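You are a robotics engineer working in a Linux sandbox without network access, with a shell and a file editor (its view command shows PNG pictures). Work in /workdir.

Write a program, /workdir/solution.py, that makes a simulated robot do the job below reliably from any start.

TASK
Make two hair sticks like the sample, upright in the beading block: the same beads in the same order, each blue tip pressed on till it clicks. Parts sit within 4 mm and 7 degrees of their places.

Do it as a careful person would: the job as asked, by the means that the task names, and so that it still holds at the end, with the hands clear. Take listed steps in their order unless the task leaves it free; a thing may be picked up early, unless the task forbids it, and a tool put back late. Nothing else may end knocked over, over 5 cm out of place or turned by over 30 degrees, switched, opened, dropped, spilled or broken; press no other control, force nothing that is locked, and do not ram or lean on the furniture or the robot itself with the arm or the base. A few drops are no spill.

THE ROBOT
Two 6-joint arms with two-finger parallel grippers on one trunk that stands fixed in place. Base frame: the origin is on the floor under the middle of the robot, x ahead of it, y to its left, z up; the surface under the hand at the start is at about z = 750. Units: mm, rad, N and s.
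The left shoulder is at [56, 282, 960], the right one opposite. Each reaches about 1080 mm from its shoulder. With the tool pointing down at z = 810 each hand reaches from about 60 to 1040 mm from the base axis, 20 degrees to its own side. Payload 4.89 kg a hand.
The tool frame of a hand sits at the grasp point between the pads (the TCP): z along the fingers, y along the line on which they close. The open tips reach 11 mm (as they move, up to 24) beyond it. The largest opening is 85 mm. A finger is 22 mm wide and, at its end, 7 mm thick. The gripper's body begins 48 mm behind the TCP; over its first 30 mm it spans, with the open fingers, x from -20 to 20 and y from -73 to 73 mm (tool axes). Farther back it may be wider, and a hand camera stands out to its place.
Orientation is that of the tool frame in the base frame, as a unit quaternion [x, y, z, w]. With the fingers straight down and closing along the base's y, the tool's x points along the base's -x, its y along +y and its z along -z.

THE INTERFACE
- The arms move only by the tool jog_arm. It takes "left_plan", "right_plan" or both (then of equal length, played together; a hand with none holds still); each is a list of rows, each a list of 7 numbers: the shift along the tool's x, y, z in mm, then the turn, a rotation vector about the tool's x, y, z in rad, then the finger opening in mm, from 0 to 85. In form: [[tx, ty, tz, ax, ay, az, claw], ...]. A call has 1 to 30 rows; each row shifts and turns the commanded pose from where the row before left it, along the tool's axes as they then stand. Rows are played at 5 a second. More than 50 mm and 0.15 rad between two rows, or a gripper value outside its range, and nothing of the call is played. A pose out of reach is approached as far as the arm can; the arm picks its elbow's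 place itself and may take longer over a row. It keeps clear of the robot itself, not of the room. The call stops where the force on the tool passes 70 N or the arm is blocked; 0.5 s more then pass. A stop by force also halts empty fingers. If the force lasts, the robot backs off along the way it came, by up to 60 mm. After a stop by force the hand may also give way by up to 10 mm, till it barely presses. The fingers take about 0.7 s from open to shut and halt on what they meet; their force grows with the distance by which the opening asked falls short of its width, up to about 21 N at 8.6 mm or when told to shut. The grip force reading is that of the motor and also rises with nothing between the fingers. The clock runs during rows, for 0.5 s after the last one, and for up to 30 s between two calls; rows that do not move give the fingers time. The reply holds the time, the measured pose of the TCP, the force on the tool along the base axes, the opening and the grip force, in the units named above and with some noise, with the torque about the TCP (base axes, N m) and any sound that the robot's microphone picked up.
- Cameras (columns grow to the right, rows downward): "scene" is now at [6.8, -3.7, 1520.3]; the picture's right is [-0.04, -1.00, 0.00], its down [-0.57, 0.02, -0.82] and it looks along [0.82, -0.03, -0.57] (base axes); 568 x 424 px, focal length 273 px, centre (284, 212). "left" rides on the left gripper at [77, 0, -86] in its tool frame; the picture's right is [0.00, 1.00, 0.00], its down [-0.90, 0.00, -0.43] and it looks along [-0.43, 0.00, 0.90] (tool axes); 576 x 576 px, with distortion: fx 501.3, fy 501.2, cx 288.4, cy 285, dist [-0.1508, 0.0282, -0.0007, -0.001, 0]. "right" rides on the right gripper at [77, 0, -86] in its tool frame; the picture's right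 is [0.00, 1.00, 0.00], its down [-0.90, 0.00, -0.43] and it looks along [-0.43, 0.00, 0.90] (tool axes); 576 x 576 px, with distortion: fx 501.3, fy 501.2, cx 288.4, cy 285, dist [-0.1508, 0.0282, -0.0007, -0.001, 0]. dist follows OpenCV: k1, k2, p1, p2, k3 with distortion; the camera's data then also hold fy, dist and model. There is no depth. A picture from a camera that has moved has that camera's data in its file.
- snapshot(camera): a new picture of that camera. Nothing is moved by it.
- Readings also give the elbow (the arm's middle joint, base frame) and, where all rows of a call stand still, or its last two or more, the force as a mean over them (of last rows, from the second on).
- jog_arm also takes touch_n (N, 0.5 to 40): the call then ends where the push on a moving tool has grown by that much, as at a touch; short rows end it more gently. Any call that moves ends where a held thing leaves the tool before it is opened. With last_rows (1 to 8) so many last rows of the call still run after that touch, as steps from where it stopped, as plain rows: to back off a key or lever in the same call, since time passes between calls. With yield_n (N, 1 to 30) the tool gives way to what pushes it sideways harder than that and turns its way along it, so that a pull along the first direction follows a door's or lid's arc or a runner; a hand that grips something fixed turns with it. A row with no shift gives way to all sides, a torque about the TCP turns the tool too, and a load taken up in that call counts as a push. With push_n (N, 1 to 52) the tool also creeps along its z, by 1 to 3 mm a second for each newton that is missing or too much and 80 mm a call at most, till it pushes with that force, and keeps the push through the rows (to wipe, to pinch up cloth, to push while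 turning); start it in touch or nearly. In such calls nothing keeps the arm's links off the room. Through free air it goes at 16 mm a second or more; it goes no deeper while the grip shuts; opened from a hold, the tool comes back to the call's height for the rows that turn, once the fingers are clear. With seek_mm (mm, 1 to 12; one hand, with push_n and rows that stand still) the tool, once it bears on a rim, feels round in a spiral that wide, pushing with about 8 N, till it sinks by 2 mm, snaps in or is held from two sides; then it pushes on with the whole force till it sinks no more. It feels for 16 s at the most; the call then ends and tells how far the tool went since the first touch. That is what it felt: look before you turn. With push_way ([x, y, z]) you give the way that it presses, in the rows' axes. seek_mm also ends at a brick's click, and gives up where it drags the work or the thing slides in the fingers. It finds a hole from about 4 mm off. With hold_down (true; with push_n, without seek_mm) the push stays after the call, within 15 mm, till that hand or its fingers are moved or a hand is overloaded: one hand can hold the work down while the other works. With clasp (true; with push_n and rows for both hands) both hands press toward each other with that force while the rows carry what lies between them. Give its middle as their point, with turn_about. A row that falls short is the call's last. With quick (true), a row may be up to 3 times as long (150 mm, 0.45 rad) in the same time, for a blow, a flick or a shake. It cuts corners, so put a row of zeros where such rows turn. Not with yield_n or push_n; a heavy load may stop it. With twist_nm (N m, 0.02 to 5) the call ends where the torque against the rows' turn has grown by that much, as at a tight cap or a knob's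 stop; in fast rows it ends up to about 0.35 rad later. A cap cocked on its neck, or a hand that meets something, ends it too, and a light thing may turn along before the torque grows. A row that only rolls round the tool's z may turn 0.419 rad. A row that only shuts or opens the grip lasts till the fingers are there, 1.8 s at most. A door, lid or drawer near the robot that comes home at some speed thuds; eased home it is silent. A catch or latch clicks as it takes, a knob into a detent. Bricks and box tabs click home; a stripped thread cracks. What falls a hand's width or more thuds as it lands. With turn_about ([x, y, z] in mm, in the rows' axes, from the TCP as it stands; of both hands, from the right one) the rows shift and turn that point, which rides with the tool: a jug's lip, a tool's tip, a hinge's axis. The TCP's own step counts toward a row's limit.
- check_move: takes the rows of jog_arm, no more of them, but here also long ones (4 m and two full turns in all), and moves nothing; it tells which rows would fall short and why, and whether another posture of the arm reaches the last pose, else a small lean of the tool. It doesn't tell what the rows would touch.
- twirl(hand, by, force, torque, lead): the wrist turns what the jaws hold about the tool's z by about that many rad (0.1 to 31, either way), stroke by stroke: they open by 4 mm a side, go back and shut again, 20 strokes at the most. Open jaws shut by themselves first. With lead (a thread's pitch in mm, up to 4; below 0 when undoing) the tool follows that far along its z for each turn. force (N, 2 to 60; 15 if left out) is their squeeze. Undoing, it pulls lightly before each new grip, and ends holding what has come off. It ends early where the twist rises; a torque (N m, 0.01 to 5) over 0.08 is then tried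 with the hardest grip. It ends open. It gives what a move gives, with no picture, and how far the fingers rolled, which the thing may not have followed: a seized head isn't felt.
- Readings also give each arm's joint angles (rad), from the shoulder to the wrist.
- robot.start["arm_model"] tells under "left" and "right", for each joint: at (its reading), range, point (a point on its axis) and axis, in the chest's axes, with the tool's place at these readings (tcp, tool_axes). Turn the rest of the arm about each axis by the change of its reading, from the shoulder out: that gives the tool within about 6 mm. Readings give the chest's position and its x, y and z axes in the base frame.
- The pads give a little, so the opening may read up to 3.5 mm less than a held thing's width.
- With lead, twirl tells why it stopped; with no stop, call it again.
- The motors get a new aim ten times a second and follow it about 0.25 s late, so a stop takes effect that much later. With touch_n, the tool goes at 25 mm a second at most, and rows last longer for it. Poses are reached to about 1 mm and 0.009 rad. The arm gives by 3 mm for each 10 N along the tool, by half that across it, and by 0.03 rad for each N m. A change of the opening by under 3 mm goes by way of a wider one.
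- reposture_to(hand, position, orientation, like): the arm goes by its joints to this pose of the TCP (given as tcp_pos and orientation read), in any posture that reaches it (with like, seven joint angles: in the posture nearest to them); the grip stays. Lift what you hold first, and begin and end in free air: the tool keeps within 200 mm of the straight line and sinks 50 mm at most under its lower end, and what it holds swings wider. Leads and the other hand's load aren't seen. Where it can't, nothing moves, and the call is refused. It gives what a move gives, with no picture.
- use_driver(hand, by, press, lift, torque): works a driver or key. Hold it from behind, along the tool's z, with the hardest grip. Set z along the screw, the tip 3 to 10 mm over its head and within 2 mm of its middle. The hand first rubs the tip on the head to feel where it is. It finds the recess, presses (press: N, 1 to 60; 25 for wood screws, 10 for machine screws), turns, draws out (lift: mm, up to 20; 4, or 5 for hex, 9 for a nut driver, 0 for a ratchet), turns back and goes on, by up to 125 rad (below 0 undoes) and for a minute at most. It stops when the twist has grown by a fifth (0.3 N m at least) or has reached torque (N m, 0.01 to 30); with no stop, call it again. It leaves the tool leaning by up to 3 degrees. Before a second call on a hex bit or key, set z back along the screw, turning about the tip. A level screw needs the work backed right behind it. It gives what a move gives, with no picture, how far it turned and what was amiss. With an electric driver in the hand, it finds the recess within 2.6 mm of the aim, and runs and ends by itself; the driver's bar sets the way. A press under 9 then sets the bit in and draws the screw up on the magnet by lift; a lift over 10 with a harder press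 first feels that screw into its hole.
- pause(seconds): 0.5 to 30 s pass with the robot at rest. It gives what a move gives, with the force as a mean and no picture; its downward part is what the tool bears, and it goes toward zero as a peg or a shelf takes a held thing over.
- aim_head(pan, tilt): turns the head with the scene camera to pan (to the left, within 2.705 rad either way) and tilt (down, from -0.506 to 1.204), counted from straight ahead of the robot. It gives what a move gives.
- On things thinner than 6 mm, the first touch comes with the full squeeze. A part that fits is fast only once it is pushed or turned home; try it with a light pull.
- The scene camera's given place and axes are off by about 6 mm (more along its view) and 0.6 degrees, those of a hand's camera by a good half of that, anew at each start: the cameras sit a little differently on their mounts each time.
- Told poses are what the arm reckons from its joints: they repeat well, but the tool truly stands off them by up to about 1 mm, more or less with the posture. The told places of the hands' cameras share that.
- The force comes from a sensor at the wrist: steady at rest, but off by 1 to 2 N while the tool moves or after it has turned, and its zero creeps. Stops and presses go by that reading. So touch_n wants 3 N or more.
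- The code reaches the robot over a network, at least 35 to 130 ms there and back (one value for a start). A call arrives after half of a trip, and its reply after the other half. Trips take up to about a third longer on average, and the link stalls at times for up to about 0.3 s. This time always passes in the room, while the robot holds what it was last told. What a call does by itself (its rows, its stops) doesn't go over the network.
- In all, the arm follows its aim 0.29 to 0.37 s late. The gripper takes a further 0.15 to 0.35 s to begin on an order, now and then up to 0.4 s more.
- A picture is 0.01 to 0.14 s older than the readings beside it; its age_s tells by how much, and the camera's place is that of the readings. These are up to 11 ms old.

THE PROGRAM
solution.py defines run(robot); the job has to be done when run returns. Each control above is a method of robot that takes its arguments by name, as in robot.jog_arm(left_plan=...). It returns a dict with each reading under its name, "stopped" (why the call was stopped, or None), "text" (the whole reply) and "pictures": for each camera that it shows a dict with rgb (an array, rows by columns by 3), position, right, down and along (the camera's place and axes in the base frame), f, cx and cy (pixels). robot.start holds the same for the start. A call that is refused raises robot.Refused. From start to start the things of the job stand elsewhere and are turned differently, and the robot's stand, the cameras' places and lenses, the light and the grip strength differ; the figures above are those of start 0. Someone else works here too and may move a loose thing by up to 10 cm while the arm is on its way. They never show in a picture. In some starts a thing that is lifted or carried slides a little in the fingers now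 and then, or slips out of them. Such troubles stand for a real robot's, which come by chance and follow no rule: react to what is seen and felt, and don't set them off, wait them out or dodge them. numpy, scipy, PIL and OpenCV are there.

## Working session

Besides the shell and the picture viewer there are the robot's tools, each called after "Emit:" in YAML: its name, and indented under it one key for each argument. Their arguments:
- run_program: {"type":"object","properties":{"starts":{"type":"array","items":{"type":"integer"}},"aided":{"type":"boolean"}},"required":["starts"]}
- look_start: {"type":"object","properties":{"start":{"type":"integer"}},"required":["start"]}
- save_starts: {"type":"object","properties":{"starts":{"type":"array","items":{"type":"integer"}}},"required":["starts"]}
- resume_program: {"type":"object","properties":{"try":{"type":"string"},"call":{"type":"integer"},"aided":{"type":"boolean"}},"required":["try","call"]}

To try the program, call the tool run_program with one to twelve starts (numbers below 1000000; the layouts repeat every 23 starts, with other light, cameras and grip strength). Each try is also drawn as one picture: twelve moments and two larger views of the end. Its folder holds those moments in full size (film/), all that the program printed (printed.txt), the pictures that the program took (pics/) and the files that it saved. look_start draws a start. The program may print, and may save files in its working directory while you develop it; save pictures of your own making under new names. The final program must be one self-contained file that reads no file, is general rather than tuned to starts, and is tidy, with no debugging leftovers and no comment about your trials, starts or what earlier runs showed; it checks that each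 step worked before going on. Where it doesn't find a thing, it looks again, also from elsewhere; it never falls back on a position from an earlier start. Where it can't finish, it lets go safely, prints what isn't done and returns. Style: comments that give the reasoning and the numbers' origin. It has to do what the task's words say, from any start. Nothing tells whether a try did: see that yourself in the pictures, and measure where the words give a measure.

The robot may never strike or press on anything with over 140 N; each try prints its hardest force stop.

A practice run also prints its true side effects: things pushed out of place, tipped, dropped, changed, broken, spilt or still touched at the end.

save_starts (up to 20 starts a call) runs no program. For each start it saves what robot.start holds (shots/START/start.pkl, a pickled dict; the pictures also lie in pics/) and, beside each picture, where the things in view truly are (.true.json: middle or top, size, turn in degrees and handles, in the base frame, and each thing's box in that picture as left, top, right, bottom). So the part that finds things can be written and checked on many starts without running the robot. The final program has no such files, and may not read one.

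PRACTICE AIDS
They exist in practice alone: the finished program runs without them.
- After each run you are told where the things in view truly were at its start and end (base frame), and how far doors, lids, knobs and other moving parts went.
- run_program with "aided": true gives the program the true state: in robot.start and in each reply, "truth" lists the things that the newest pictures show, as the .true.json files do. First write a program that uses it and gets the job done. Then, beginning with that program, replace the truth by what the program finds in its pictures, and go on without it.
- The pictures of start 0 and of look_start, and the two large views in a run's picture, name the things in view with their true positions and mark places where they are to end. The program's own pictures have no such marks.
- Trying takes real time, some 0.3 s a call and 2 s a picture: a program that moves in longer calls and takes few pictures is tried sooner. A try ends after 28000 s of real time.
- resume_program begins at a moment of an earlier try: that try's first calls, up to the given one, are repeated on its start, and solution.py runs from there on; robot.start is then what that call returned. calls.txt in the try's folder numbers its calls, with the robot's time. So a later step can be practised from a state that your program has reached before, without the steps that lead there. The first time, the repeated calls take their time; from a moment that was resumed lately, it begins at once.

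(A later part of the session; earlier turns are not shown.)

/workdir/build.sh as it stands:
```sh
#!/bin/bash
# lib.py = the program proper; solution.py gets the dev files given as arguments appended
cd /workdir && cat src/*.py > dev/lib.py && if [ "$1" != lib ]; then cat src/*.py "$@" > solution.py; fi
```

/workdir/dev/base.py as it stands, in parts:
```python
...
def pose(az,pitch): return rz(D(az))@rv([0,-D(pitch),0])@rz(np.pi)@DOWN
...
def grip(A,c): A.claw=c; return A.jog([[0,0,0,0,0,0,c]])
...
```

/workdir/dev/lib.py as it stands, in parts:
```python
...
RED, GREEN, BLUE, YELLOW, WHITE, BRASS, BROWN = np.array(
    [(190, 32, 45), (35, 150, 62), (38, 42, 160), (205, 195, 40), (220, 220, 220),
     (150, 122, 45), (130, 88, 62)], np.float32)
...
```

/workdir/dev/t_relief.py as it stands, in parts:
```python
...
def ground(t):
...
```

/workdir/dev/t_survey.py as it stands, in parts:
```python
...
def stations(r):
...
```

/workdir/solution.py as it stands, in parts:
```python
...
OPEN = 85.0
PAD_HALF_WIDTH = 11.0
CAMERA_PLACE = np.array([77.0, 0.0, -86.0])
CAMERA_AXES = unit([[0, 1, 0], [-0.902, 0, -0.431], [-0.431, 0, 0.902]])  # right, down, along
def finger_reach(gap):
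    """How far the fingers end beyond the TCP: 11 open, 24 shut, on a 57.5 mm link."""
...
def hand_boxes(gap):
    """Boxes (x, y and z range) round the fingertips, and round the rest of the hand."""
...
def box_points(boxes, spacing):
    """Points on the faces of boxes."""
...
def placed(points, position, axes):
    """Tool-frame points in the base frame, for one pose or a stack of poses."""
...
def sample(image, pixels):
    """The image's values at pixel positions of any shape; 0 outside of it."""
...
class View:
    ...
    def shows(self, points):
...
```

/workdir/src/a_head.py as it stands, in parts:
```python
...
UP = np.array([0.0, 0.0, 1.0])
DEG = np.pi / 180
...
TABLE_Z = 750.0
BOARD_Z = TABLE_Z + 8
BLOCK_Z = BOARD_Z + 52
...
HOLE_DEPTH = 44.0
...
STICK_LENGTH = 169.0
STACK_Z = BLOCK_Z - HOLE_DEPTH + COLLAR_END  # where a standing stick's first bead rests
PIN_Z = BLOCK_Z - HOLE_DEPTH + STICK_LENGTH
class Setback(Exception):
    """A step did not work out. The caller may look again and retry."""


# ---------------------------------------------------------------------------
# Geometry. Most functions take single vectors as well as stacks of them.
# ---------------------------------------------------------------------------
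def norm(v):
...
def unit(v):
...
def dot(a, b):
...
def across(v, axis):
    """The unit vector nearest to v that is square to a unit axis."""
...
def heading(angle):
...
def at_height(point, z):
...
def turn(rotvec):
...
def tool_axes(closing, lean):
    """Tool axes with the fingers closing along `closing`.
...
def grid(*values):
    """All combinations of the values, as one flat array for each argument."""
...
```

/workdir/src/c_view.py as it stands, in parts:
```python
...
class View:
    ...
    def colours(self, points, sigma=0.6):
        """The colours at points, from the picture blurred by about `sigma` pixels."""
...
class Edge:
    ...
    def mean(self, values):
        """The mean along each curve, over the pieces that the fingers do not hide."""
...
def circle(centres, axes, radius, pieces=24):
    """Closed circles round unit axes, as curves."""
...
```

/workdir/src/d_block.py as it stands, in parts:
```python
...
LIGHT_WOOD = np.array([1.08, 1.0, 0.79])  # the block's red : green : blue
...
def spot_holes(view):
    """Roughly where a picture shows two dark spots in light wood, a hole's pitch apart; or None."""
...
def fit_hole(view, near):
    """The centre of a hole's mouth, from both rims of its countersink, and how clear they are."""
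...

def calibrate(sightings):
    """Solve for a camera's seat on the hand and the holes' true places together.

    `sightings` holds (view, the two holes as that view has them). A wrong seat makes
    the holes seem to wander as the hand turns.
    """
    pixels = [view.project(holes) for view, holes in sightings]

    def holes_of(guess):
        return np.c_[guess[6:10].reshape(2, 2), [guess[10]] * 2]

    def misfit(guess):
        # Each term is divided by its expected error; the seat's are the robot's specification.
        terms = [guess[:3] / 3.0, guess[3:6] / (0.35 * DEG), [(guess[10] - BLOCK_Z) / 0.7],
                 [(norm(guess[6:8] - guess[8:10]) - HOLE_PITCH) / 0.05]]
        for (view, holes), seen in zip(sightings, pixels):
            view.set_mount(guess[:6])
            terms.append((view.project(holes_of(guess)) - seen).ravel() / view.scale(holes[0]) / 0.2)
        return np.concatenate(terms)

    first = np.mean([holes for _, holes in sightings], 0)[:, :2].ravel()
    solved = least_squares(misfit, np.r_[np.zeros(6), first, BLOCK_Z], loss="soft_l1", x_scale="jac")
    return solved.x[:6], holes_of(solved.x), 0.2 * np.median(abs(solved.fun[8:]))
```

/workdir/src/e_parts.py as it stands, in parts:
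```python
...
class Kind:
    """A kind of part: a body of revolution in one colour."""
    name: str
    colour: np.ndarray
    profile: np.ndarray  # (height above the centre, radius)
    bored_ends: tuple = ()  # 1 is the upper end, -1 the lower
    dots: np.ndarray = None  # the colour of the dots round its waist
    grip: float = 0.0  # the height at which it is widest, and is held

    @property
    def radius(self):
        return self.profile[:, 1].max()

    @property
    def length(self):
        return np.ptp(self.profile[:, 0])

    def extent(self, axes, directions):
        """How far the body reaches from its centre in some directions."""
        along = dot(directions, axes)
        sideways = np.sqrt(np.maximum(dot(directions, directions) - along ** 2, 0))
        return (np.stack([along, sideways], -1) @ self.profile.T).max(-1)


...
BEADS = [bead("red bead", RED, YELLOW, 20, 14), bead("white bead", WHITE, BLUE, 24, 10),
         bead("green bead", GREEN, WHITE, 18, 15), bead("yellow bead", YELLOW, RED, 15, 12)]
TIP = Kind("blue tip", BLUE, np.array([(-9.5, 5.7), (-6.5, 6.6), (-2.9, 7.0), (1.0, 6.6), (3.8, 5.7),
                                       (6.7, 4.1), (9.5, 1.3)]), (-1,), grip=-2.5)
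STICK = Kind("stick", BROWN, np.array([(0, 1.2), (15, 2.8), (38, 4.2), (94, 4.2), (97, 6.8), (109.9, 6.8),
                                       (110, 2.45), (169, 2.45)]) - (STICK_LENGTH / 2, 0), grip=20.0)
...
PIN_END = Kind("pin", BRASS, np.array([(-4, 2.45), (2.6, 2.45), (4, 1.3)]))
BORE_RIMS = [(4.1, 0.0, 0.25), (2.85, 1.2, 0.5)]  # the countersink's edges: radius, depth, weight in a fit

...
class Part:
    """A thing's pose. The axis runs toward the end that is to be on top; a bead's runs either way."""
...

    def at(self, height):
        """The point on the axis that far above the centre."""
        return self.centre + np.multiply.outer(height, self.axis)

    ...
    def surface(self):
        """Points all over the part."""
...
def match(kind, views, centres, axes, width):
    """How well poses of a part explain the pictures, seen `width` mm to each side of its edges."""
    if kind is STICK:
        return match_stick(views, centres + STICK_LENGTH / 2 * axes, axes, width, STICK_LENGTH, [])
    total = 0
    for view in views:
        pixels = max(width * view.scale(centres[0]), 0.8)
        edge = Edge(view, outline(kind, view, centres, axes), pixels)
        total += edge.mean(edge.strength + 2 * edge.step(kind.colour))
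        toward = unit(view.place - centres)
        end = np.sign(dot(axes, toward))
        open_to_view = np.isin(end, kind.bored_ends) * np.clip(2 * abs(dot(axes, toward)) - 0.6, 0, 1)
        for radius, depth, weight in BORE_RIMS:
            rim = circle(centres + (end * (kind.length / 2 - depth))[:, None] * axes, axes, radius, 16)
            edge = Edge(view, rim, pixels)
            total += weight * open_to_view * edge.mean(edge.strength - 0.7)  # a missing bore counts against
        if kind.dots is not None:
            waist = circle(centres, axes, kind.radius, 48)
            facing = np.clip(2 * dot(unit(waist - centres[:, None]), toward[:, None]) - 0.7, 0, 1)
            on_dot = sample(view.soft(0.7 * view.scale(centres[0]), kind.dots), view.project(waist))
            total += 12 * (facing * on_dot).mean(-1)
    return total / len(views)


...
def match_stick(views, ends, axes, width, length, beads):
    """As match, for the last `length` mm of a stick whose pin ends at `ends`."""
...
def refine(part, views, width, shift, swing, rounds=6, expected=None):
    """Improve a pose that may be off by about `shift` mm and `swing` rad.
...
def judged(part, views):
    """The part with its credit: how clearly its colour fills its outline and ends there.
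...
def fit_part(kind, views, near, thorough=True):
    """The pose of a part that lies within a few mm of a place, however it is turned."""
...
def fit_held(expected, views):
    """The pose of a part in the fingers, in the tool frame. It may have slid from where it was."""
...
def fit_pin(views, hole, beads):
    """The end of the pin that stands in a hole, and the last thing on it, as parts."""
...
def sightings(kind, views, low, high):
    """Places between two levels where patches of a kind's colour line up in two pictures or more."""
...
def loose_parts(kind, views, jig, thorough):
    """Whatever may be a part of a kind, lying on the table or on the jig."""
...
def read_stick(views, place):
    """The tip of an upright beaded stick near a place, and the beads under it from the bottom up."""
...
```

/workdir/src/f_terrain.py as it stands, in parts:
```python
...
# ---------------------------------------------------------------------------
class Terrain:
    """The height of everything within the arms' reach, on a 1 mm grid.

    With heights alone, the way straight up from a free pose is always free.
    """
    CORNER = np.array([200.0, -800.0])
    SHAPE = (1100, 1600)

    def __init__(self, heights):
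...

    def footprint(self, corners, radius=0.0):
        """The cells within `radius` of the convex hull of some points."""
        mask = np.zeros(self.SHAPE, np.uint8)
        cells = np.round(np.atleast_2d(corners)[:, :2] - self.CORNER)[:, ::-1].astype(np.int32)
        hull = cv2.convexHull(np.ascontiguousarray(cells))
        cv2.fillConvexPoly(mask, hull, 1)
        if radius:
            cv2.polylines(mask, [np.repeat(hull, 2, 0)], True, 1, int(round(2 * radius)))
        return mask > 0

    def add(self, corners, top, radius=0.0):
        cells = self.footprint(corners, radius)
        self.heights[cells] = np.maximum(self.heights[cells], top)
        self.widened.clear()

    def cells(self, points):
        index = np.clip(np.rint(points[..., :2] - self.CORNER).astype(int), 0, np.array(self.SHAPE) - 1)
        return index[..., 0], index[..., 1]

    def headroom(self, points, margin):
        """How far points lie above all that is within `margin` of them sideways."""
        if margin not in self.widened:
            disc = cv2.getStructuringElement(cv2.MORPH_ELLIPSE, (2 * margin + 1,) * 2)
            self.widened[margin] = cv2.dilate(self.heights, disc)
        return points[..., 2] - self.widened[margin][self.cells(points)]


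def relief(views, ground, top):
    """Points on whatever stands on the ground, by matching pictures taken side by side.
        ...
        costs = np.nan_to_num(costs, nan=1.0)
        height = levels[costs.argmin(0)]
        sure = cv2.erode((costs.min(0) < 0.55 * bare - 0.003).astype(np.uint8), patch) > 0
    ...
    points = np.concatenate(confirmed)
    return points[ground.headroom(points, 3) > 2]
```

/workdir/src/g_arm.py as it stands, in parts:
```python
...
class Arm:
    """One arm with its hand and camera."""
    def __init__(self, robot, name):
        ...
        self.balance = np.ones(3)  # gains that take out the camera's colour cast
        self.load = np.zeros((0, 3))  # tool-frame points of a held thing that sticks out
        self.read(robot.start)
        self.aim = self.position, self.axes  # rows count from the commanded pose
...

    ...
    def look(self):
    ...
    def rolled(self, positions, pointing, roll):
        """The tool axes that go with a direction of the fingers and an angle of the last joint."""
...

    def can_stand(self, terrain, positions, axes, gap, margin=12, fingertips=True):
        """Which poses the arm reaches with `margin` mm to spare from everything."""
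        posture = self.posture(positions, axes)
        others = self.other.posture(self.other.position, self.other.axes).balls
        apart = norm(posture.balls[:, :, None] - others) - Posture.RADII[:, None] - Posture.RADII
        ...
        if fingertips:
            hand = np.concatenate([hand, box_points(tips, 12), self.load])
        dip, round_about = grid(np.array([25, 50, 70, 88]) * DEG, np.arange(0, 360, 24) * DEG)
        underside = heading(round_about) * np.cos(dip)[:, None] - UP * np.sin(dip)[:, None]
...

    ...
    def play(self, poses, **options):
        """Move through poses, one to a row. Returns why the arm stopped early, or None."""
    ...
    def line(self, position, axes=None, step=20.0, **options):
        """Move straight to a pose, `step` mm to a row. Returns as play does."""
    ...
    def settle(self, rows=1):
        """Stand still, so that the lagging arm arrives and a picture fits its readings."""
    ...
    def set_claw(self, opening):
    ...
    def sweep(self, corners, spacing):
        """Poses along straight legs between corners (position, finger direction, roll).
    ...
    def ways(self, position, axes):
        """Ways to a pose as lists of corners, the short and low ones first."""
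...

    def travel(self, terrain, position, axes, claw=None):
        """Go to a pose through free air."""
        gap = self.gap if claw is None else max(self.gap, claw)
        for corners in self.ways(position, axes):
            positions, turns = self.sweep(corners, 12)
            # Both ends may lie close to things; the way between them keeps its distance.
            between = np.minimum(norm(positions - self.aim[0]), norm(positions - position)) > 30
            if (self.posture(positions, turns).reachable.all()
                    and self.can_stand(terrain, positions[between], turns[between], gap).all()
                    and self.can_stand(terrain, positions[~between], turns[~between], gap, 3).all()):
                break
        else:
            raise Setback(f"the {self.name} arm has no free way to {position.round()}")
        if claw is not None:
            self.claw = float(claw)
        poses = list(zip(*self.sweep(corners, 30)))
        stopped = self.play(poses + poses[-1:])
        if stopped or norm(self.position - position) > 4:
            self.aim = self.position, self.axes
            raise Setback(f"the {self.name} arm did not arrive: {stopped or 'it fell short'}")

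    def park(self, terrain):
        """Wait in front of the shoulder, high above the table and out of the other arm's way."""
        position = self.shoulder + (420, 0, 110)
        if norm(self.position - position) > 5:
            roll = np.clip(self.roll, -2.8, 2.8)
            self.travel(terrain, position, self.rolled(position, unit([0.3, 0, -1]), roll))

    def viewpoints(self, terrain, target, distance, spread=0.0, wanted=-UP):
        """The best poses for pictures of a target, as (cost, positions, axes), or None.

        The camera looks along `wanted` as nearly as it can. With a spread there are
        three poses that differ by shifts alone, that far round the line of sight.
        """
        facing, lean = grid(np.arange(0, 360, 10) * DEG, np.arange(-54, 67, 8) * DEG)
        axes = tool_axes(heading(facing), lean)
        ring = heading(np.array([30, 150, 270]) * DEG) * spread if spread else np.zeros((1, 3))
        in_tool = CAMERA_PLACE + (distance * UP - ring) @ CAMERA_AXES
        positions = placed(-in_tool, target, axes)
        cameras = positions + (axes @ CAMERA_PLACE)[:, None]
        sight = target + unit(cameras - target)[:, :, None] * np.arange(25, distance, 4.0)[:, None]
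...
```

View /tmp/m.png

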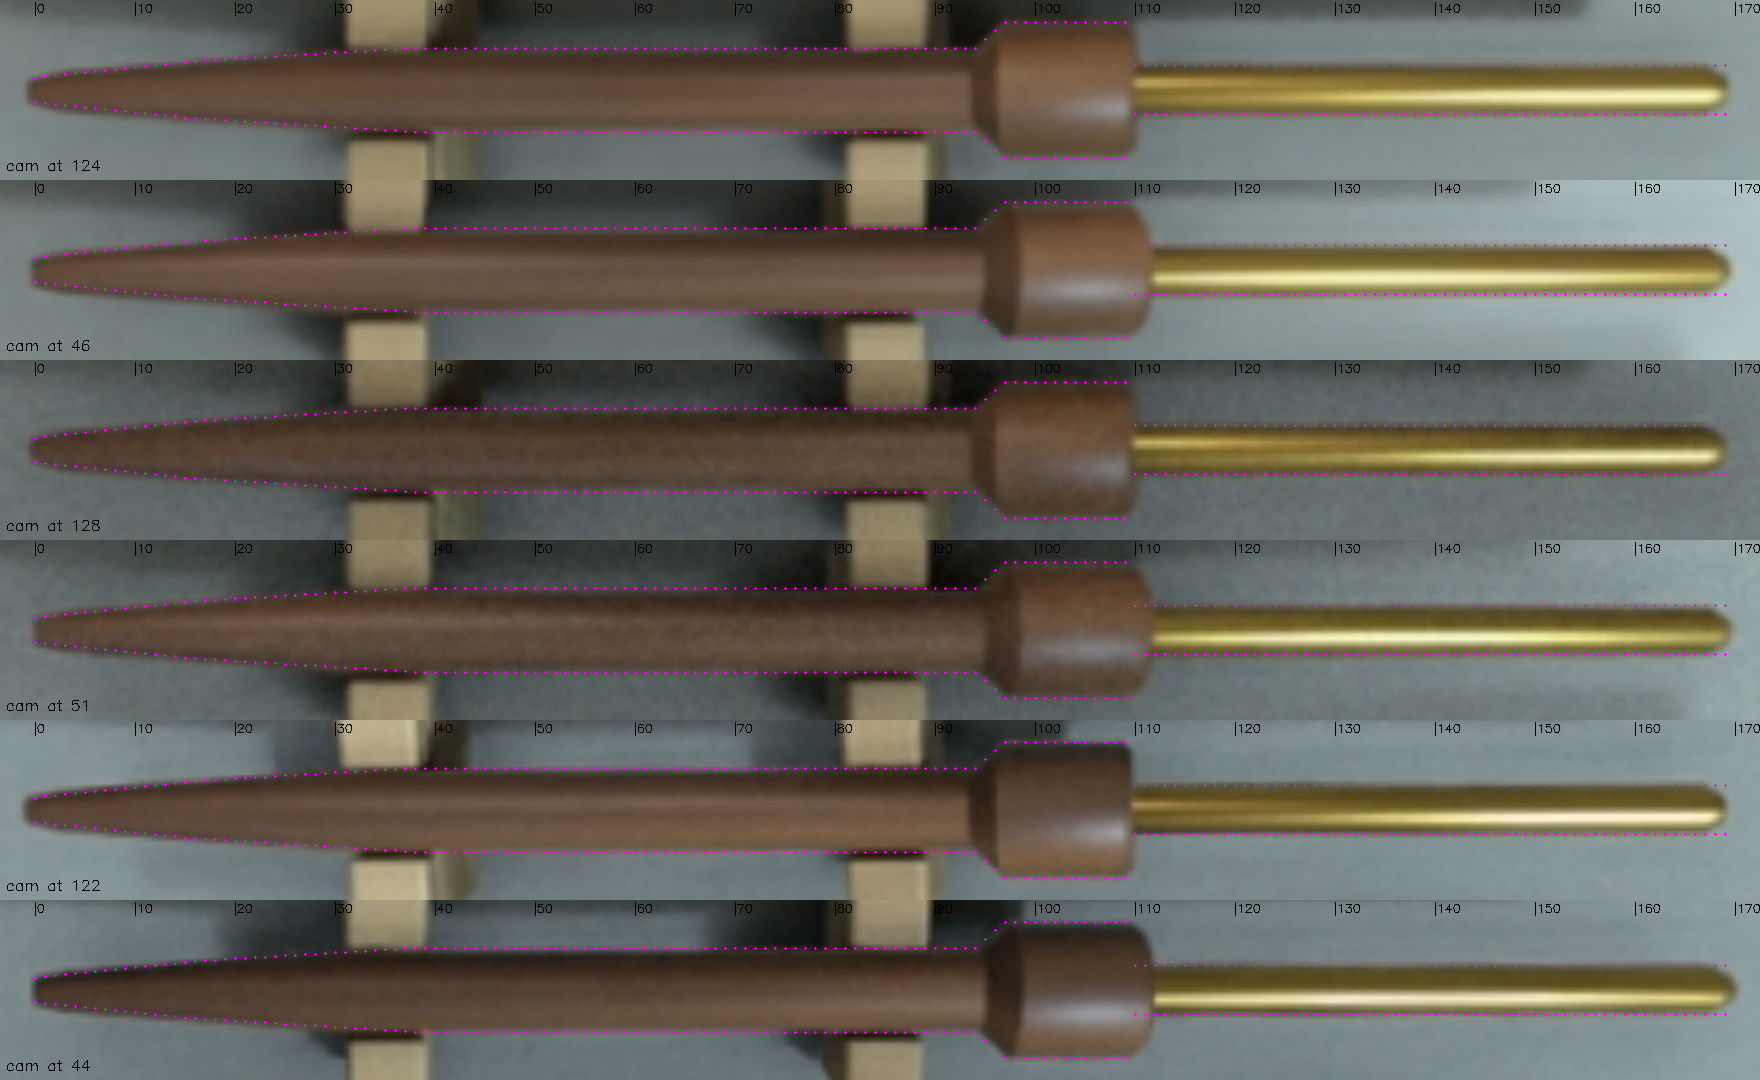

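```bash
cd /workdir && python3 - <<'EOF'
p='src/e_parts.py'; s=open(p).read()
a=s.index('STICK = Kind('); b=s.index('BORE_RIMS =')
s=s[:a]+'''STICK = Kind("stick", BROWN, np.array([(0, 1.3), (12, 2.6), (36, 4.2), (94, 4.2), (97, 6.6), (109.9, 6.6),
                                       (110, 2.5), (169, 2.5)]) - (STICK_LENGTH / 2, 0), grip=20.0)
# Three convex pieces of a stick, which fix its place lengthwise.
POINT = Kind("point", BROWN, np.array([(-3, 1.3), (3, 1.95)]))
COLLAR = Kind("collar", BROWN, np.array([(-8, 4.2), (-5, 6.6), (7, 6.6), (8, 6.0)]))
PIN_END = Kind("pin", BRASS, np.array([(-4, 2.5), (2.4, 2.5), (4, 1.3)]))
'''+s[b:]
s=s.replace('''        return match_stick(views, centres + STICK_LENGTH / 2 * axes, axes, width, STICK_LENGTH, [])
''','''        return (0.75 * match_stick(views, centres + STICK_LENGTH / 2 * axes, axes, width, STICK_LENGTH, [])
                + 0.25 * match(POINT, views, centres - (STICK_LENGTH - POINT.length) / 2 * axes, axes, width))
''')
open(p,'w').write(s)

p='src/f_terrain.py'; s=open(p).read()
s=s.replace('''    def cells(self''','''    def scatter(self, points, radius):
        """Raise the ground to each of many points, `radius` round it."""
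        spots = np.zeros(self.SHAPE, np.float32)
        np.maximum.at(spots, self.cells(points), points[:, 2])
        self.heights = np.maximum(self.heights, widen(spots, radius))
        self.widened.clear()

    def cells(self''')
s=s.replace('''            disc = cv2.getStructuringElement(cv2.MORPH_ELLIPSE, (2 * margin + 1,) * 2)
            self.widened[margin] = cv2.dilate(self.heights, disc)
''','''            self.widened[margin] = widen(self.heights, margin)
''')
s=s.replace('''class Terrain:''','''def widen(heights, radius):
    return cv2.dilate(heights, cv2.getStructuringElement(cv2.MORPH_ELLIPSE, (2 * radius + 1,) * 2))


class Terrain:''')
s=s.replace('''    def footprint(self, corners, radius=0.0):
        """The cells within `radius` of the convex hull of some points."""
''','''    def add(self, corners, top, radius=0.0):
        """Raise the ground to `top` within `radius` of the convex hull of some points."""
''').replace('''        return mask > 0

    def add(self, corners, top, radius=0.0):
        cells = self.footprint(corners, radius)
        self.heights[cells] = np.maximum(self.heights[cells], top)
''','''        self.heights = np.maximum(self.heights, mask * np.float32(top))
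''')
s=s.replace("return points[ground.headroom(points, 3) > 2]","return points[ground.headroom(points, 4 if cell < 1.2 else 10) > 3 * cell]  # matching fattens all edges")
open(p,'w').write(s)

p='src/g_arm.py'; s=open(p).read()
s=s.replace('''        self.load = np.zeros((0, 3))  # tool-frame points of a held thing that sticks out
''','''        self.held = None  # the Part in the fingers, in the tool frame
''')
s=s.replace('''            hand = np.concatenate([hand, box_points(tips, 12), self.load])
''','''            hand = np.concatenate([hand, box_points(tips, 12)] + ([self.held.surface[::5]] if self.held else []))
''')
a=s.index("        others = self.other.posture"); b=s.index("        apart =")
s=s[:a]+'''        others = self.other.posture(*(self.other.aim if alone is False else self.other.parking)).balls
'''+s[b:]
s=s.replace("margin=12, fingertips=True):","margin=12, fingertips=True, alone=True):").replace("self.other.aim if alone is False else self.other.parking","self.other.parking if alone else self.other.aim")
s=s.replace('''with `margin` mm to spare from everything."""''','''with `margin` mm to spare; if `alone`, once the other has parked."""''')
a=s.index("    def travel(");
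s=s[:a]+'''    def travel(self, terrain, position, axes, claw=None):
        """Go to a pose through free air."""
        gap = self.gap if claw is None else max(self.gap, claw)
        for corners in self.ways(position, axes):
            positions, turns = self.sweep(corners, 12)
            # Both ends may lie close to things; the way between them keeps its distance.
            between = np.minimum(norm(positions - self.aim[0]), norm(positions - position)) > 30
            rising = (norm((positions - self.aim[0])[:, :2]) < 0.5) & (positions[:, 2] > self.aim[0][2])
            unproven = ~(rising & (abs(turns - self.aim[1]).max((1, 2)) < 0.01))
            if self.posture(positions, turns).reachable.all() and all(
                    self.can_stand(terrain, positions[some], turns[some], gap, margin, alone=False).all()
                    for some, margin in ((unproven & between, 12), (unproven & ~between, 3))):
                break
        else:
            raise Setback(f"the {self.name} arm has no free way to {position.round()}")
        if claw is not None:
            self.claw = float(claw)
        poses = list(zip(*self.sweep(corners, 30)))
        stopped = self.play(poses + poses[-1:])  # a still row lets the lagging arm arrive
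        if stopped or norm(self.position - position) > 4:
            self.aim = self.position, self.axes
            raise Setback(f"the {self.name} arm did not arrive: {stopped or 'it fell short'}")
        if claw is not None and abs(self.gap - claw) > 1.5:
            self.settle(3)

    @property
    def parking(self):
        """A pose in front of the shoulder, high above the table and out of the other arm's way."""
        position = self.shoulder + (400, 0, 130)
        return position, self.rolled(position, unit([0.3, 0, -1]), np.clip(self.roll, -2.8, 2.8))

    @property
    def parked(self):
        return norm(self.position - self.parking[0]) < 5

    def outlooks(self, terrain, target, distance, axes, spread=0.0):
        """Of a stack of tool axes, those with which the camera can face a target, and the tool's positions.

        With a spread each has three positions, that far round the line of sight.
        """
        ring = heading(np.array([30, 150, 270]) * DEG) * spread if spread else np.zeros((1, 3))
        positions = placed(-CAMERA_PLACE - (distance * UP - ring) @ CAMERA_AXES, target, axes)
        for k in range(len(ring)):
            good = self.can_stand(terrain, positions[:, k], axes, OPEN)
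            positions, axes = positions[good], axes[good]
        return positions, axes

    def viewpoint(self, terrain, target, distance, spread, wanted=-UP):
        """Where best to take three pictures of a target, looking along `wanted`: (cost, positions, axes)."""
        facing, lean = grid(np.arange(0, 360, 10) * DEG, np.arange(-54, 67, 8) * DEG)
        positions, axes = self.outlooks(terrain, target, distance, tool_axes(heading(facing), lean), spread)
        if not len(axes):
            return np.inf, None, None
        cameras = positions + (axes @ CAMERA_PLACE)[:, None]
        sight = target + unit(cameras - target)[:, :, None] * np.arange(28, distance, 4.0)[:, None]
        blocked = (terrain.headroom(sight, 12).min(2) < 0).sum(1)
        cost = (4 * np.arccos(np.clip(axes @ CAMERA_AXES[2] @ wanted, -1, 1)) ** 2 + blocked
                + self.effort(positions[:, 0], axes))
        best = np.argmin(cost)
        return cost[best], positions[best], axes[best]

    def effort(self, positions, axes):
        """A small cost for poses that need a long roll of the wrist, or lie near the joints' limits."""
        posture = self.posture(positions, axes)
        return (0.1 * abs(posture.roll - self.roll) + np.maximum(abs(posture.roll) - 2.6, 0)
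                + np.maximum(posture.stretch - 740, 0) / 120)


'''
open(p,'w').write(s)
EOF
cat > src/h_plan.py <<'EOF'
# ---------------------------------------------------------------------------
# Choosing how to hold a thing, and how to put it in place
# ---------------------------------------------------------------------------
@dataclass
class Station:
    """A hole of the block, with what stands in it."""
    hole: np.ndarray
    built: list = field(default_factory=list)  # kinds, from the stick up

    @property
    def beads(self):
        return [kind for kind in self.built if kind in BEADS]

    @property
    def mouth(self):
        """Where the next thing's lower end begins to go in or on."""
        return at_height(self.hole, PIN_Z if self.built else BLOCK_Z)

    @property
    def depth(self):
        """How far down it goes from there."""
        return PIN_Z - STACK_Z - sum(kind.length for kind in self.beads) if self.built else HOLE_DEPTH


@dataclass
class Grasp:
    arm: Arm
    position: np.ndarray
    axes: np.ndarray
    opening: float
    width: float
    held: Part  # in the tool frame
    final: bool  # whether the part can go in place as it is then held

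    LIFT = 36.0

    @property
    def above(self):
        return self.position + self.LIFT * across(UP, self.axes[:, 1])


@dataclass
class Delivery:
    axes: np.ndarray
    lookouts: np.ndarray  # two tool positions from which the mouth is seen past the fingers
    depth: float  # how far the hand can follow the thing down


def in_tool(part, position, axes):
    return Part(part.kind, (part.centre - position) @ axes, part.axis @ axes)


def righted(axes, held):
    """The tool axes nearest to the given ones that bring a held part upright."""
    axis = axes @ held.axis
    return turn(unit(np.cross(axis, UP)) * np.arccos(np.clip(axis[..., 2:], -1, 1))) @ axes


def over(mouth, axes, held):
    """The tool's position with the held part's lower end at a mouth."""
    return mouth - axes @ held.at(-held.kind.length / 2)


def plan_delivery(arm, terrain, station, held):
    """From which side to bring a held part to a station; None if it cannot be done."""
    lean = np.arctan2(held.axis[0], -held.axis[2])
    closing = heading(np.arange(0, 360, 6) * DEG)
    axes = righted(tool_axes(closing, np.full(len(closing), lean)), held)
    start = over(station.mouth, axes, held)
    # The flatter the hand lies, the farther it must draw back to see the pin over its fingers.
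    back = 0 if held.kind is STICK else 36 + 75 * max(lean - 38 * DEG, 0)
    behind = start + 14 * UP - back * across(axes[..., 2], UP)
    lookouts = np.stack([behind + 30 * closing, behind - 30 * closing], 1)
    gap = 2 * held.kind.radius + 14
    good = np.all([arm.can_stand(terrain, position, axes, gap, 8, fingertips=False)
                   for position in (lookouts[:, 0], lookouts[:, 1], start + 14 * UP, start)], 0)
    depths = np.linspace(0, station.depth + 3, 9)
    free = np.cumprod([arm.can_stand(terrain, start - depth * UP, axes, gap, 8, fingertips=False)
                       for depth in depths[1:]], 0)
    depth = depths[free.sum(0)]
    cost = arm.effort(start + 14 * UP, axes) - depth / 25
    cost[~good | (depth < min(station.depth, 40 if held.kind is STICK else 16))] = np.inf
    best = np.argmin(cost)
    return Delivery(axes[best], lookouts[best], depth[best]) if cost[best] < np.inf else None


def grips(part):
    """Tool axes for gripping a part, and the lean at which each then holds it upright (NaN: by its ends)."""
    round_it = circle(np.zeros(3), part.axis, 1.0, 48)[:-1]
    if abs(part.axis[2]) < 0.99:  # the two level directions must be among them
        level = unit(np.cross(part.axis, UP))
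        round_it = turn(np.outer(np.arange(0, 360, 7.5) * DEG, part.axis)) @ level
    closing = np.concatenate([round_it] + [[part.axis, -part.axis]] * (part.kind is not STICK))
    which, lean = grid(np.flatnonzero(abs(closing[:, 2]) < np.sin(32 * DEG)), np.arange(-46, 47, 4) * DEG)
    axes = tool_axes(closing[which], lean)
    axis = part.axis @ axes
    if part.kind in BEADS:  # either end may be on top
        axis *= np.where(axis[:, 2:] > 0, -1, 1)
    return axes, axis, np.where(abs(axis[:, 1]) > 0.5, np.nan, np.arctan2(axis[:, 0], -axis[:, 2]))


def plan_grasp(arms, terrain, part, station, station_terrain):
    """The best way to take a part, or None. If need be it is one that only serves to set it down anew."""
    kind, spot = part.kind, part.at(part.kind.grip)
    axes, held_axes, upright_lean = grips(part)
    by_ends = np.isnan(upright_lean)
    widths = np.where(by_ends, kind.length, 2 * kind.radius)
    # A stick goes in with the camera under the hand, where it sees the point. At 38 degrees
    # the other way the camera looks right down a bead's bore, and measures its place best.
    ideal, least, most = np.array((-46, -66, -40) if kind is STICK else (38, 20, 66)) * DEG
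    final = (upright_lean > least) & (upright_lean < most)
    base_cost = (np.where(final, 5 * (upright_lean - ideal) ** 2, 4.0) + 1.5 * by_ends + 3 * abs(axes[:, 2, 1])
                 + ~final * (1 + axes[:, 2, 2]))

    # A leaning pad reaches down to a low part with one corner only. Take as much of the pad as there is room for.
    cost, positions, openings = np.full(len(axes), np.inf), np.zeros((len(axes), 3)), np.zeros(len(axes))
    for width, (slack, margin, tightness) in itertools.product(set(widths), ((12, 3, 0), (8, 2, 0.5), (5, 1, 1.5))):
        some = np.flatnonzero(widths == width)
        tips = np.concatenate([box_points(hand_boxes(width + gap)[0], 3) for gap in (0, slack)])
        offsets = placed(tips, np.zeros(3), axes[some]).astype(np.float32)
        for inset, corner in itertools.product((6, 4.5, 3.5, 2.8, 2.2), (0, 0.5, 1)):
            on_pad = np.zeros((len(some), 3)) + (0, 0, finger_reach(width) - inset)
            on_pad[:, 0] = -np.sign(axes[some, 2, 0]) * corner * (PAD_HALF_WIDTH - inset - 0.5)
            tool = np.where(by_ends[some, None], part.centre, spot) - dot(axes[some], on_pad[:, None])
            price = base_cost[some] + tightness + 8 / inset ** 2 + 0.1 * corner
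            better = price < cost[some]
            better[better] = terrain.headroom(offsets[better] + tool[better, None], margin).min(1) > 0.7
            for table, value in ((cost, price), (positions, tool), (openings, np.full(len(some), width + slack))):
                table[some[better]] = value[better]

    options = []
    for arm, opening in itertools.product(arms, set(openings) - {0}):
        some = np.flatnonzero(openings == opening)
        some = some[arm.can_stand(terrain, positions[some], axes[some], opening, 4, fingertips=False)]
        above = positions[some] + Grasp.LIFT * across(UP, axes[some, :, 1])
        some = some[arm.can_stand(terrain, above, axes[some], opening, 3)]
        prices = cost[some] + arm.effort(positions[some], axes[some]) + 0.3 * arm.parked
        options += [(price + extra, arm, k, extra == 0 and final[k])
                    for price, k in zip(prices, some) for extra in (0, 4)]

    deliverable = {}
    for _, arm, k, direct in sorted(options, key=lambda option: option[0]):
        held = replace(in_tool(part, positions[k], axes[k]), axis=held_axes[k])
        key = arm, np.round(upright_lean[k] / (2 * DEG))
        if direct and key not in deliverable:
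            deliverable[key] = plan_delivery(arm, station_terrain, station, held) is not None
        if not direct or deliverable[key]:
            return Grasp(arm, positions[k], axes[k], openings[k], widths[k], held, direct)
    return None


def plan_set_down(arm, terrain, spots):
    """A pose that leaves the held part at one of some free spots, well placed for the next grip."""
    held = arm.held
    facing, lean = grid(np.arange(0, 360, 10) * DEG, np.arange(-46, 47, 2) * DEG)
    axes = tool_axes(heading(facing), lean)
    axis = axes @ held.axis
    tilt = np.arccos(np.clip(abs(axis[:, 2]) if held.kind in BEADS else axis[:, 2], -1, 1)) / DEG
    centre_height = held.kind.extent(axis, -UP)
    fingers = placed(box_points(hand_boxes(arm.gap)[0], 40) - held.centre, np.zeros(3), axes)
    drop = np.maximum(1 - fingers[..., 2].min(1) - centre_height, 0)
    for spot in spots:
        # Standing is best. A lying thing is gripped from its upper end, so that end should face the arm.
        lying = 2.5 + abs(tilt - 90) / 5 - axis @ across(arm.shoulder - spot, UP)
        positions = spot + (centre_height + drop)[:, None] * UP - axes @ held.centre
        cost = (lying if held.kind is STICK else np.minimum(lying, tilt / 6)) + drop / 1.5 + arm.effort(positions, axes)
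        good = (arm.can_stand(terrain, positions, axes, arm.gap + 12, 4, fingertips=False)
                & arm.can_stand(terrain, positions + Grasp.LIFT * UP, axes, arm.gap + 12, 3)
                & (terrain.headroom(placed(held.surface[::5], positions, axes), 8).min(1) > -0.5)
                & (cost < cost.min() + 1.2))
        if good.any():
            best = np.flatnonzero(good)[np.argmin(cost[good])]
            return positions[best], axes[best]
    raise Setback(f"there is no free spot for the {held.kind.name}")


EOF
cat > src/i_bench.py <<'EOF'
# ---------------------------------------------------------------------------
# What is where on the table
# ---------------------------------------------------------------------------
# The jig as boxes round the block's centre: ranges away from the robot and along the block, and the top.
JIG = ([((-160, 90), (-230, 230), BOARD_Z), ((-30, 30), (-70, 70), BLOCK_Z),
        ((-39, 39), (-21, 21), BOARD_Z + 10), ((-21, 21), (-79, 79), BOARD_Z + 10)]  # cleats
       + [((x - 13, x + 13), (y - 4.5, y + 4.5), BOARD_Z + 17) for x in (-130, -83) for y in (-1, 49)])  # rests
SAFE_Z = 965.0  # nothing stands taller than a finished stick on its stand
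UNSEEN_Z = 870.0  # what no picture covers is taken to be as tall as a cup
# Where the cameras look, relative to the block, and from how far.
OVERVIEW = [(-330, 400, 600), (-40, 300, 450), (-350, 0, 600), (-110, 0, 420), (50, 30, 370),
            (-40, -280, 450), (-330, -400, 600)]


class Bench:
    """The robot's knowledge of the table, and the looking that keeps it fresh."""

    def __init__(self, robot):
        self.arms = left, right = Arm(robot, "left"), Arm(robot, "right")
        left.other, right.other = right, left
        self.stations = []
        self.loose = []  # parts seen lying about; some may prove to be look-alikes
        self.look_alikes = []
        self.clutter = np.zeros((0, 3))  # points on all other things
        self.unseen = np.ones(Terrain.SHAPE, bool)
        self.sample = None  # the centre of the sample's tip
        self.jig = Terrain(TABLE_Z)

    def on_jig(self, away, along, z=TABLE_Z):
        """Base-frame points from coordinates round the block's centre."""
        right, left = (station.hole for station in self.stations)
        lengthwise = across(left - right, UP)
        return (at_height((left + right) / 2, z) + np.multiply.outer(along, lengthwise)
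                + np.multiply.outer(away, np.cross(lengthwise, UP)))

    def terrain(self, without=None, finished=False):
        """All obstacles but one part or station; with `finished`, as if both sticks stood complete."""
        if self.sample is None:
            return Terrain(SAFE_Z)
        terrain = Terrain(np.maximum(self.jig.heights, self.unseen * UNSEEN_Z))
        terrain.scatter(self.clutter, 1)
        # Glass and cloth show up only in patches, so tall things get a wide berth.
        strange = (self.clutter[:, 2] > BLOCK_Z) & (norm((self.clutter - self.sample)[:, :2]) > 45)
        terrain.scatter(self.clutter[strange], 15)
        terrain.add(self.sample, self.sample[2] + 12, 14)
        for part in self.loose:
            if part is not without and part.credit > 0.25 and not (finished and part.kind is STICK):
                terrain.add(part.surface, part.top, 1)
        for station in self.stations:
            if station is not without and (station.built or finished):
                terrain.add(station.hole, PIN_Z + 12 * (finished or TIP in station.built), 7)
                terrain.add(station.hole, PIN_Z - (8 if finished else station.depth), 13)
        return terrain

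    def take_turn(self, arm):
        """Get the other arm out of the way."""
        if not arm.other.parked:
            arm.other.travel(self.terrain(), *arm.other.parking)

    def photograph(self, target, distance, spread, wanted=-UP):
        """Three pictures of a target, by the arm that is better placed; from farther off where need be."""
        terrain = self.terrain()
        options = []
        for farther in (1, 1.3, 1.7):
            for arm in self.arms:
                cost, positions, axes = arm.viewpoint(terrain, target, distance * farther, spread * farther, wanted)
                cost += 0.3 * arm.parked + 2 * (farther - 1) - arm.side * target[1] / 600
                options.append((cost, arm, positions, axes))
            cost, arm, positions, axes = min(options, key=lambda option: option[0])
            if cost < 1:
                break
        if positions is None:
            raise Setback(f"no camera can get a view of {target.round()}")
        self.take_turn(arm)
        views = []
        for position in positions:
            arm.travel(terrain, position, axes, OPEN)
            views.append(arm.look())
        return views

    # The first look round.

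    def find_block(self):
        """The block's holes, roughly, from high above the table."""
        for x, y in itertools.product((620, 720, 480), (60, -200, 300)):
            arm = self.arms[y < 0]
            self.take_turn(arm)
            arm.travel(self.terrain(), np.array([x, y, 1060.0]), tool_axes(np.array([0.0, 1, 0]), 0), OPEN)
            holes = see_holes(arm.look())
            if holes is not None:
                return holes
        raise Setback("the beading block is not to be seen")

    def calibrate(self, arm, middle):
        """Calibrate an arm's camera by rolling it about its line of sight to the block. Returns the holes."""
        terrain = self.terrain()
        outward = across(middle - arm.shoulder, UP)
        swerve, slant, roll = grid(np.array([-30, 0, 30]) * DEG, np.arange(14, 45, 10) * DEG, np.arange(0, 360, 15) * DEG)
        sight = np.sin(slant)[:, None] * (turn(np.outer(swerve, UP)) @ outward) - np.outer(np.cos(slant), UP)
        right = across(heading(roll), sight)
        choices = np.stack([right, np.cross(sight, right), sight], -1) @ CAMERA_AXES
        poses = []
        for distance, count in ((300, 4), (440, 2)):  # two distances tell a turned camera from a shifted one
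            positions, axes = arm.outlooks(terrain, middle, distance, choices)
            rolls = arm.posture(positions[:, 0], axes).roll
            for wanted in np.linspace(-2.4, 2.4, count) * count / 4 if len(axes) else []:
                best = np.argmin(abs(rolls - wanted) + 3 * (axes @ CAMERA_AXES[2])[:, 2])
                poses.append((rolls[best], positions[best, 0], axes[best]))
        self.take_turn(arm)
        seen = []
        for _, position, axes in sorted(poses, key=lambda pose: pose[0]):
            arm.travel(terrain, position, axes, OPEN)
            view = arm.look()
            holes = see_holes(view)
            if holes is not None:
                seen.append((view, holes))
        if len(seen) < 3:
            raise Setback(f"the {arm.name} camera does not see the block's holes well")
        mount, holes, misfit = solve_mount(seen)
        if misfit > 0.5:
            raise Setback(f"the {arm.name} camera's pictures of the block do not agree")
        wood = np.median([view.colours(np.linspace(*holes, 12)[2:-2], 2) for view, _ in seen], (0, 1))
        arm.mount, arm.balance = mount, arm.balance * LIGHT_WOOD * wood[1] / wood
        return holes

    def set_up(self):
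        middle = self.find_block().mean(0)
        holes = np.mean([self.calibrate(arm, middle) for arm in self.arms], 0)
        self.stations = [Station(at_height(hole, BLOCK_Z)) for hole in holes]
        for away, along, top in JIG:
            self.jig.add(self.on_jig(*grid(away, along)), top)

    def survey(self):
        """Photograph the table round the block: loose parts, the sample, and all that is in the way."""
        x, y = np.indices(Terrain.SHAPE)[:, ::10, ::10] + Terrain.CORNER[:, None, None] + 5
        table = np.stack([x, y, np.full_like(x, TABLE_Z)], -1)
        high_tips = []
        for away, along, distance in OVERVIEW[::-1]:
            views = self.photograph(self.on_jig(away, along), distance, 35)
            self.take_stock(views, BEADS + [TIP, STICK])
            self.clutter = np.concatenate([self.clutter, relief(views, self.jig, SAFE_Z)])
            self.unseen &= ~np.all([view.shows(table) for view in views], 0).repeat(10, 0).repeat(10, 1)
            high_tips += [fit_part(TIP, [view for view in views if view.shows(spot)] or views, spot, False)
                          for spot in sightings(TIP, views, STACK_Z + 10, SAFE_Z)]
        for part in self.loose:
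            if part.credit > 0.25:
                self.unclutter(part)
        tip = max(high_tips, key=lambda part: part.credit, default=None)
        if tip is None or tip.credit < 0.3:
            raise Setback("the sample is not to be seen")
        self.sample = tip.centre

    def read(self, place):
        """The tip and the beads of an upright stick, seen from the side."""
        return read_stick(self.photograph(place - 30 * UP, 210, 22, unit(across(place, UP) - 0.35 * UP)), place)

    # Keeping track of the loose parts.

    def take_stock(self, views, kinds):
        """Note what may be loose parts in pictures from afar."""
        for kind in kinds:
            for part in loose_parts(kind, views, self.jig, False):
                # From afar the height is vague, so slide it along the line of sight onto the ground.
                sight = part.centre - np.mean([view.place for view in views], 0)
                lift = self.jig.headroom(at_height(part.centre, part.bottom), 1) - 9 * (kind is STICK)
                part.centre = part.centre - sight / sight[2] * np.clip(lift, -12, 12)
                same = [other for other in self.loose + self.look_alikes if other.overlaps(part)]
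                if part.credit > 0.15 and all(other in self.loose and other.promise < part.promise for other in same):
                    self.loose = [other for other in self.loose if other not in same] + [part]

    def unclutter(self, part):
        """Forget the points that matching found on a part; its own shape stands in for them."""
        distance = KDTree(part.surface[:, :2]).query(self.clutter[:, :2])[0]
        self.clutter = self.clutter[(distance > 9) | (self.clutter[:, 2] > part.top + 9)]

    def examine(self, guess):
        """Look closely where a part should be. Returns it as it now lies, or None."""
        kind = guess.kind
        views = self.photograph(guess.centre, 240 if kind is STICK else 185, 42)
        self.loose.remove(guess)
        parts = [part for part in loose_parts(kind, views, self.jig, True) if part.genuine
                 and -3 < self.jig.headroom(part.surface, 1).min() + 3 * (kind is not STICK) < 16]
        part = max((part for part in parts if part.overlaps(guess)), key=lambda part: part.clarity, default=None)
        for seen in [part] * bool(part) + parts:
            if not any(seen.overlaps(other) for other in self.loose):
                self.loose.append(seen)
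        if part is None:
            return None
        if kind is not STICK and (abs(part.axis[2]) if kind in BEADS else part.axis[2]) > np.cos(11 * DEG):
            part.axis = UP  # so nearly upright that it must stand on its face
        room = self.jig.headroom(at_height(part.centre, part.bottom), 1)
        if abs(room) < 2.5:  # it rests on the ground, whose height is known better than its own
            part.centre = part.centre - room * UP

        def close(points):
            return (norm((points - part.centre)[:, :2]) < 55) & np.all([view.shows(points) for view in views], 0)

        fresh = relief(views, self.jig, BLOCK_Z + 10)
        stale = close(self.clutter) & (self.clutter[:, 2] < BLOCK_Z)
        self.clutter = np.concatenate([self.clutter[~stale], fresh[fresh[:, 2] < BLOCK_Z]])
        for other in self.loose:
            if other.credit > 0.25:
                self.unclutter(other)
        return part

    def locate(self, kind):
        """A loose part of a kind, freshly measured. If none is where it was, the table is searched anew."""
        last = self.on_jig(0, 0)
        searches = []
        for slant in ((0, 0), (0, 0.35), (0, -0.35)):  # from above, then from both sides
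            searches += [(self.on_jig(away, along), distance, unit([*slant, -1])) for away, along, distance in OVERVIEW]
        for _ in range(len(searches) + 12):
            guesses = [part for part in self.loose if part.kind is kind]
            if guesses:
                guess = max(guesses, key=lambda part: part.promise)
                part = self.examine(guess)
                if part is not None:
                    return part
                if guess.promise > 0.8:
                    last = guess.centre
                else:
                    self.look_alikes.append(guess)
            elif searches:
                ahead = searches[:(len(searches) - 1) % len(OVERVIEW) + 1]
                target, distance, wanted = searches.pop(int(np.argmin([norm(search[0] - last) for search in ahead])))
                self.take_stock(self.photograph(target, distance, 35, wanted), [kind])
        raise Missing(f"no loose {kind.name} is to be seen")

    def free_spots(self, arm, terrain):
        """Roomy places on the board to set a thing down, the nearest to an arm first."""
        spots = self.on_jig(*grid(np.arange(-135, -20, 15), np.arange(-205, 206, 15)), BOARD_Z)
        room = cv2.distanceTransform((terrain.heights < BOARD_Z + 1).astype(np.uint8), cv2.DIST_L2, 5)
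        room = room[terrain.cells(spots)]
        order = np.argsort(norm(spots - arm.position) / 12 + norm(spots - arm.shoulder) / 12 - np.minimum(room, 55))
        return spots[order[room[order] > 28]][::3]


EOF
python3 - <<'EOF'
p='/workdir/src/d_block.py'; s=open(p).read()
s=s.replace('def calibrate(sightings):','''def see_holes(view):
    """The centres of both holes, the right one first; None unless both are clear."""
    spots = spot_holes(view)
    if spots is None:
        return None
    holes, clarities = zip(*[fit_hole(view, spot) for spot in sorted(spots, key=lambda spot: spot[1])])
    return np.array(holes) if min(clarities) > 0.75 else None  # an open hole gets 1 to 2


def solve_mount(seen):''').replace('`sightings`','`seen`').replace('in sightings]','in seen]').replace('for (view, holes), seen in zip(sightings, pixels)','for (view, holes), found in zip(seen, pixels)').replace('- seen).ravel()','- found).ravel()').replace("0.2 * np.median(abs(solved.fun[8:]))","0.2 * solved.fun[8:].std()")
open(p,'w').write(s)
p='/workdir/src/e_parts.py'; s=open(p).read()
s=s.replace('''    def at(self, height):''','''    @property
    def promise(self):
        return self.clarity * self.credit

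    @property
    def genuine(self):
        """In close pictures true parts have a clarity of 1.5 to 4."""
        return self.clarity > 1.15 and self.credit > 0.3

    def overlaps(self, other):
        return self.kind is other.kind and norm((self.centre - other.centre)[:2]) < 13

    def at(self, height):''')
open(p,'w').write(s)
p='/workdir/src/a_head.py'; s=open(p).read()
s=s.replace('''may look again and retry."""
''','''may look again and retry."""


class Missing(Setback):
    """A part is nowhere to be found, so retrying is of no use."""
''')
open(p,'w').write(s)
EOF
cat > src/j_job.py <<'EOF'
# ---------------------------------------------------------------------------
# The work
# ---------------------------------------------------------------------------
TOUCH = 4.0  # N; the force reading is off by up to 2 N while the tool moves


def pick(bench, grasp, part):
    """Take a part off the table. On return it is in the hand, a little above its place."""
    arm, axes = grasp.arm, grasp.axes
    bench.take_turn(arm)
    arm.travel(bench.terrain(), grasp.above, axes, grasp.opening)
    # A last look: it may have been moved meanwhile, and from here the camera's errors matter least.
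    view = arm.look()
    seen = judged(refine(refine(part, [view], 0.9, (1, 1, 0), 0), [view], 0.4, (0.3, 0.3, 0), 0), [view])
    shift = seen.centre - part.centre
    if seen.credit < 0.15 or norm(shift) > 3.5:
        raise Setback(f"the {part.kind.name} is no longer where it was")
    target, up = grasp.position + shift, unit(grasp.above - grasp.position)
    if arm.line(target + 5 * up, step=4, touch_n=TOUCH) or arm.line(target, step=1.2, touch_n=TOUCH):
        if (arm.position - target) @ up > 2:
            arm.line(grasp.above)
            raise Setback(f"the fingers met something above the {part.kind.name}")
        arm.line(arm.position + up)  # they grazed the ground, and need room to close
    held = replace(in_tool(seen, arm.position, arm.axes), axis=grasp.held.axis)
    arm.set_claw(0)
    if not -3.5 < arm.gap - grasp.width < 2:  # the pads give by up to 3.5 mm
        gap = arm.gap
        arm.set_claw(grasp.opening)
        arm.line(grasp.above)
        raise Setback(f"the fingers closed to {gap:.1f} mm, which is not the {part.kind.name}")
    arm.held = held
    bench.loose.remove(part)
    arm.line(grasp.above + shift, step=10)
    check_hold(arm)


def check_hold(arm):
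    if arm.gap < 2 * PIN_END.radius - 2:
        raise Setback(f"the {arm.held.kind.name} has slipped out of the fingers")


def let_go(arm):
    arm.held = None
    arm.set_claw(arm.gap + 12)


def set_down(bench, arm):
    """Put the held part on a free spot of the board."""
    terrain = bench.terrain()
    seen = fit_held(arm.held, [arm.look()])
    if seen.credit > 0.15:
        arm.held = seen
    position, axes = plan_set_down(arm, terrain, bench.free_spots(arm, terrain))
    arm.travel(terrain, position + Grasp.LIFT * UP, axes)
    if not arm.line(position + 4 * UP, step=4, touch_n=TOUCH):
        arm.line(position - 2 * UP, step=0.8, touch_n=TOUCH)
    check_hold(arm)
    bench.loose.append(Part(arm.held.kind, arm.position + arm.axes @ arm.held.centre, arm.axes @ arm.held.axis, 9, 1))
    let_go(arm)
    arm.line(position + Grasp.LIFT * UP)


def sight_mouth(station, views):
    """Where pictures show a station's hole, or the end of its pin."""
    if not station.built:
        holes, clarities = zip(*[fit_hole(view, station.hole) for view in views])
        if min(clarities) < 0.5 or norm(holes[0] - holes[-1]) > 3:
            raise Setback("the hole is not to be seen")
        return np.mean(holes, 0)
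    pin, last = fit_pin(views, station.hole, station.beads)
    if pin.clarity < 0.8 or (station.beads and last.credit < 0.15):
        raise Setback(f"the pin is not to be seen above the {last.kind.name}")
    return pin.at(PIN_END.length / 2)


def line_up(bench, arm, station):
    """Bring the held part upright to 3 mm above a station. Returns the mouth and the plan."""
    terrain = bench.terrain()
    plan = plan_delivery(arm, bench.terrain(without=station), station, arm.held)
    if plan is None:
        raise Setback(f"the {arm.held.kind.name} cannot be brought to its place as it is held")
    # Part and mouth are seen in the same pictures, with the tool turned as it will
    # stay, so the errors of the camera and of the arm cancel.
    views = []
    for lookout in sorted(plan.lookouts, key=lambda lookout: norm(lookout - arm.position)):
        arm.travel(terrain, lookout, plan.axes)
        views.append(arm.look())
    mouth = sight_mouth(station, views)
    axes = plan.axes
    for _ in range(4):
        check_hold(arm)
        arm.held = fit_held(arm.held, views[-1:])
        if arm.held.clarity < 0.7:
            raise Setback(f"the {arm.held.kind.name} is not clearly seen in the fingers")
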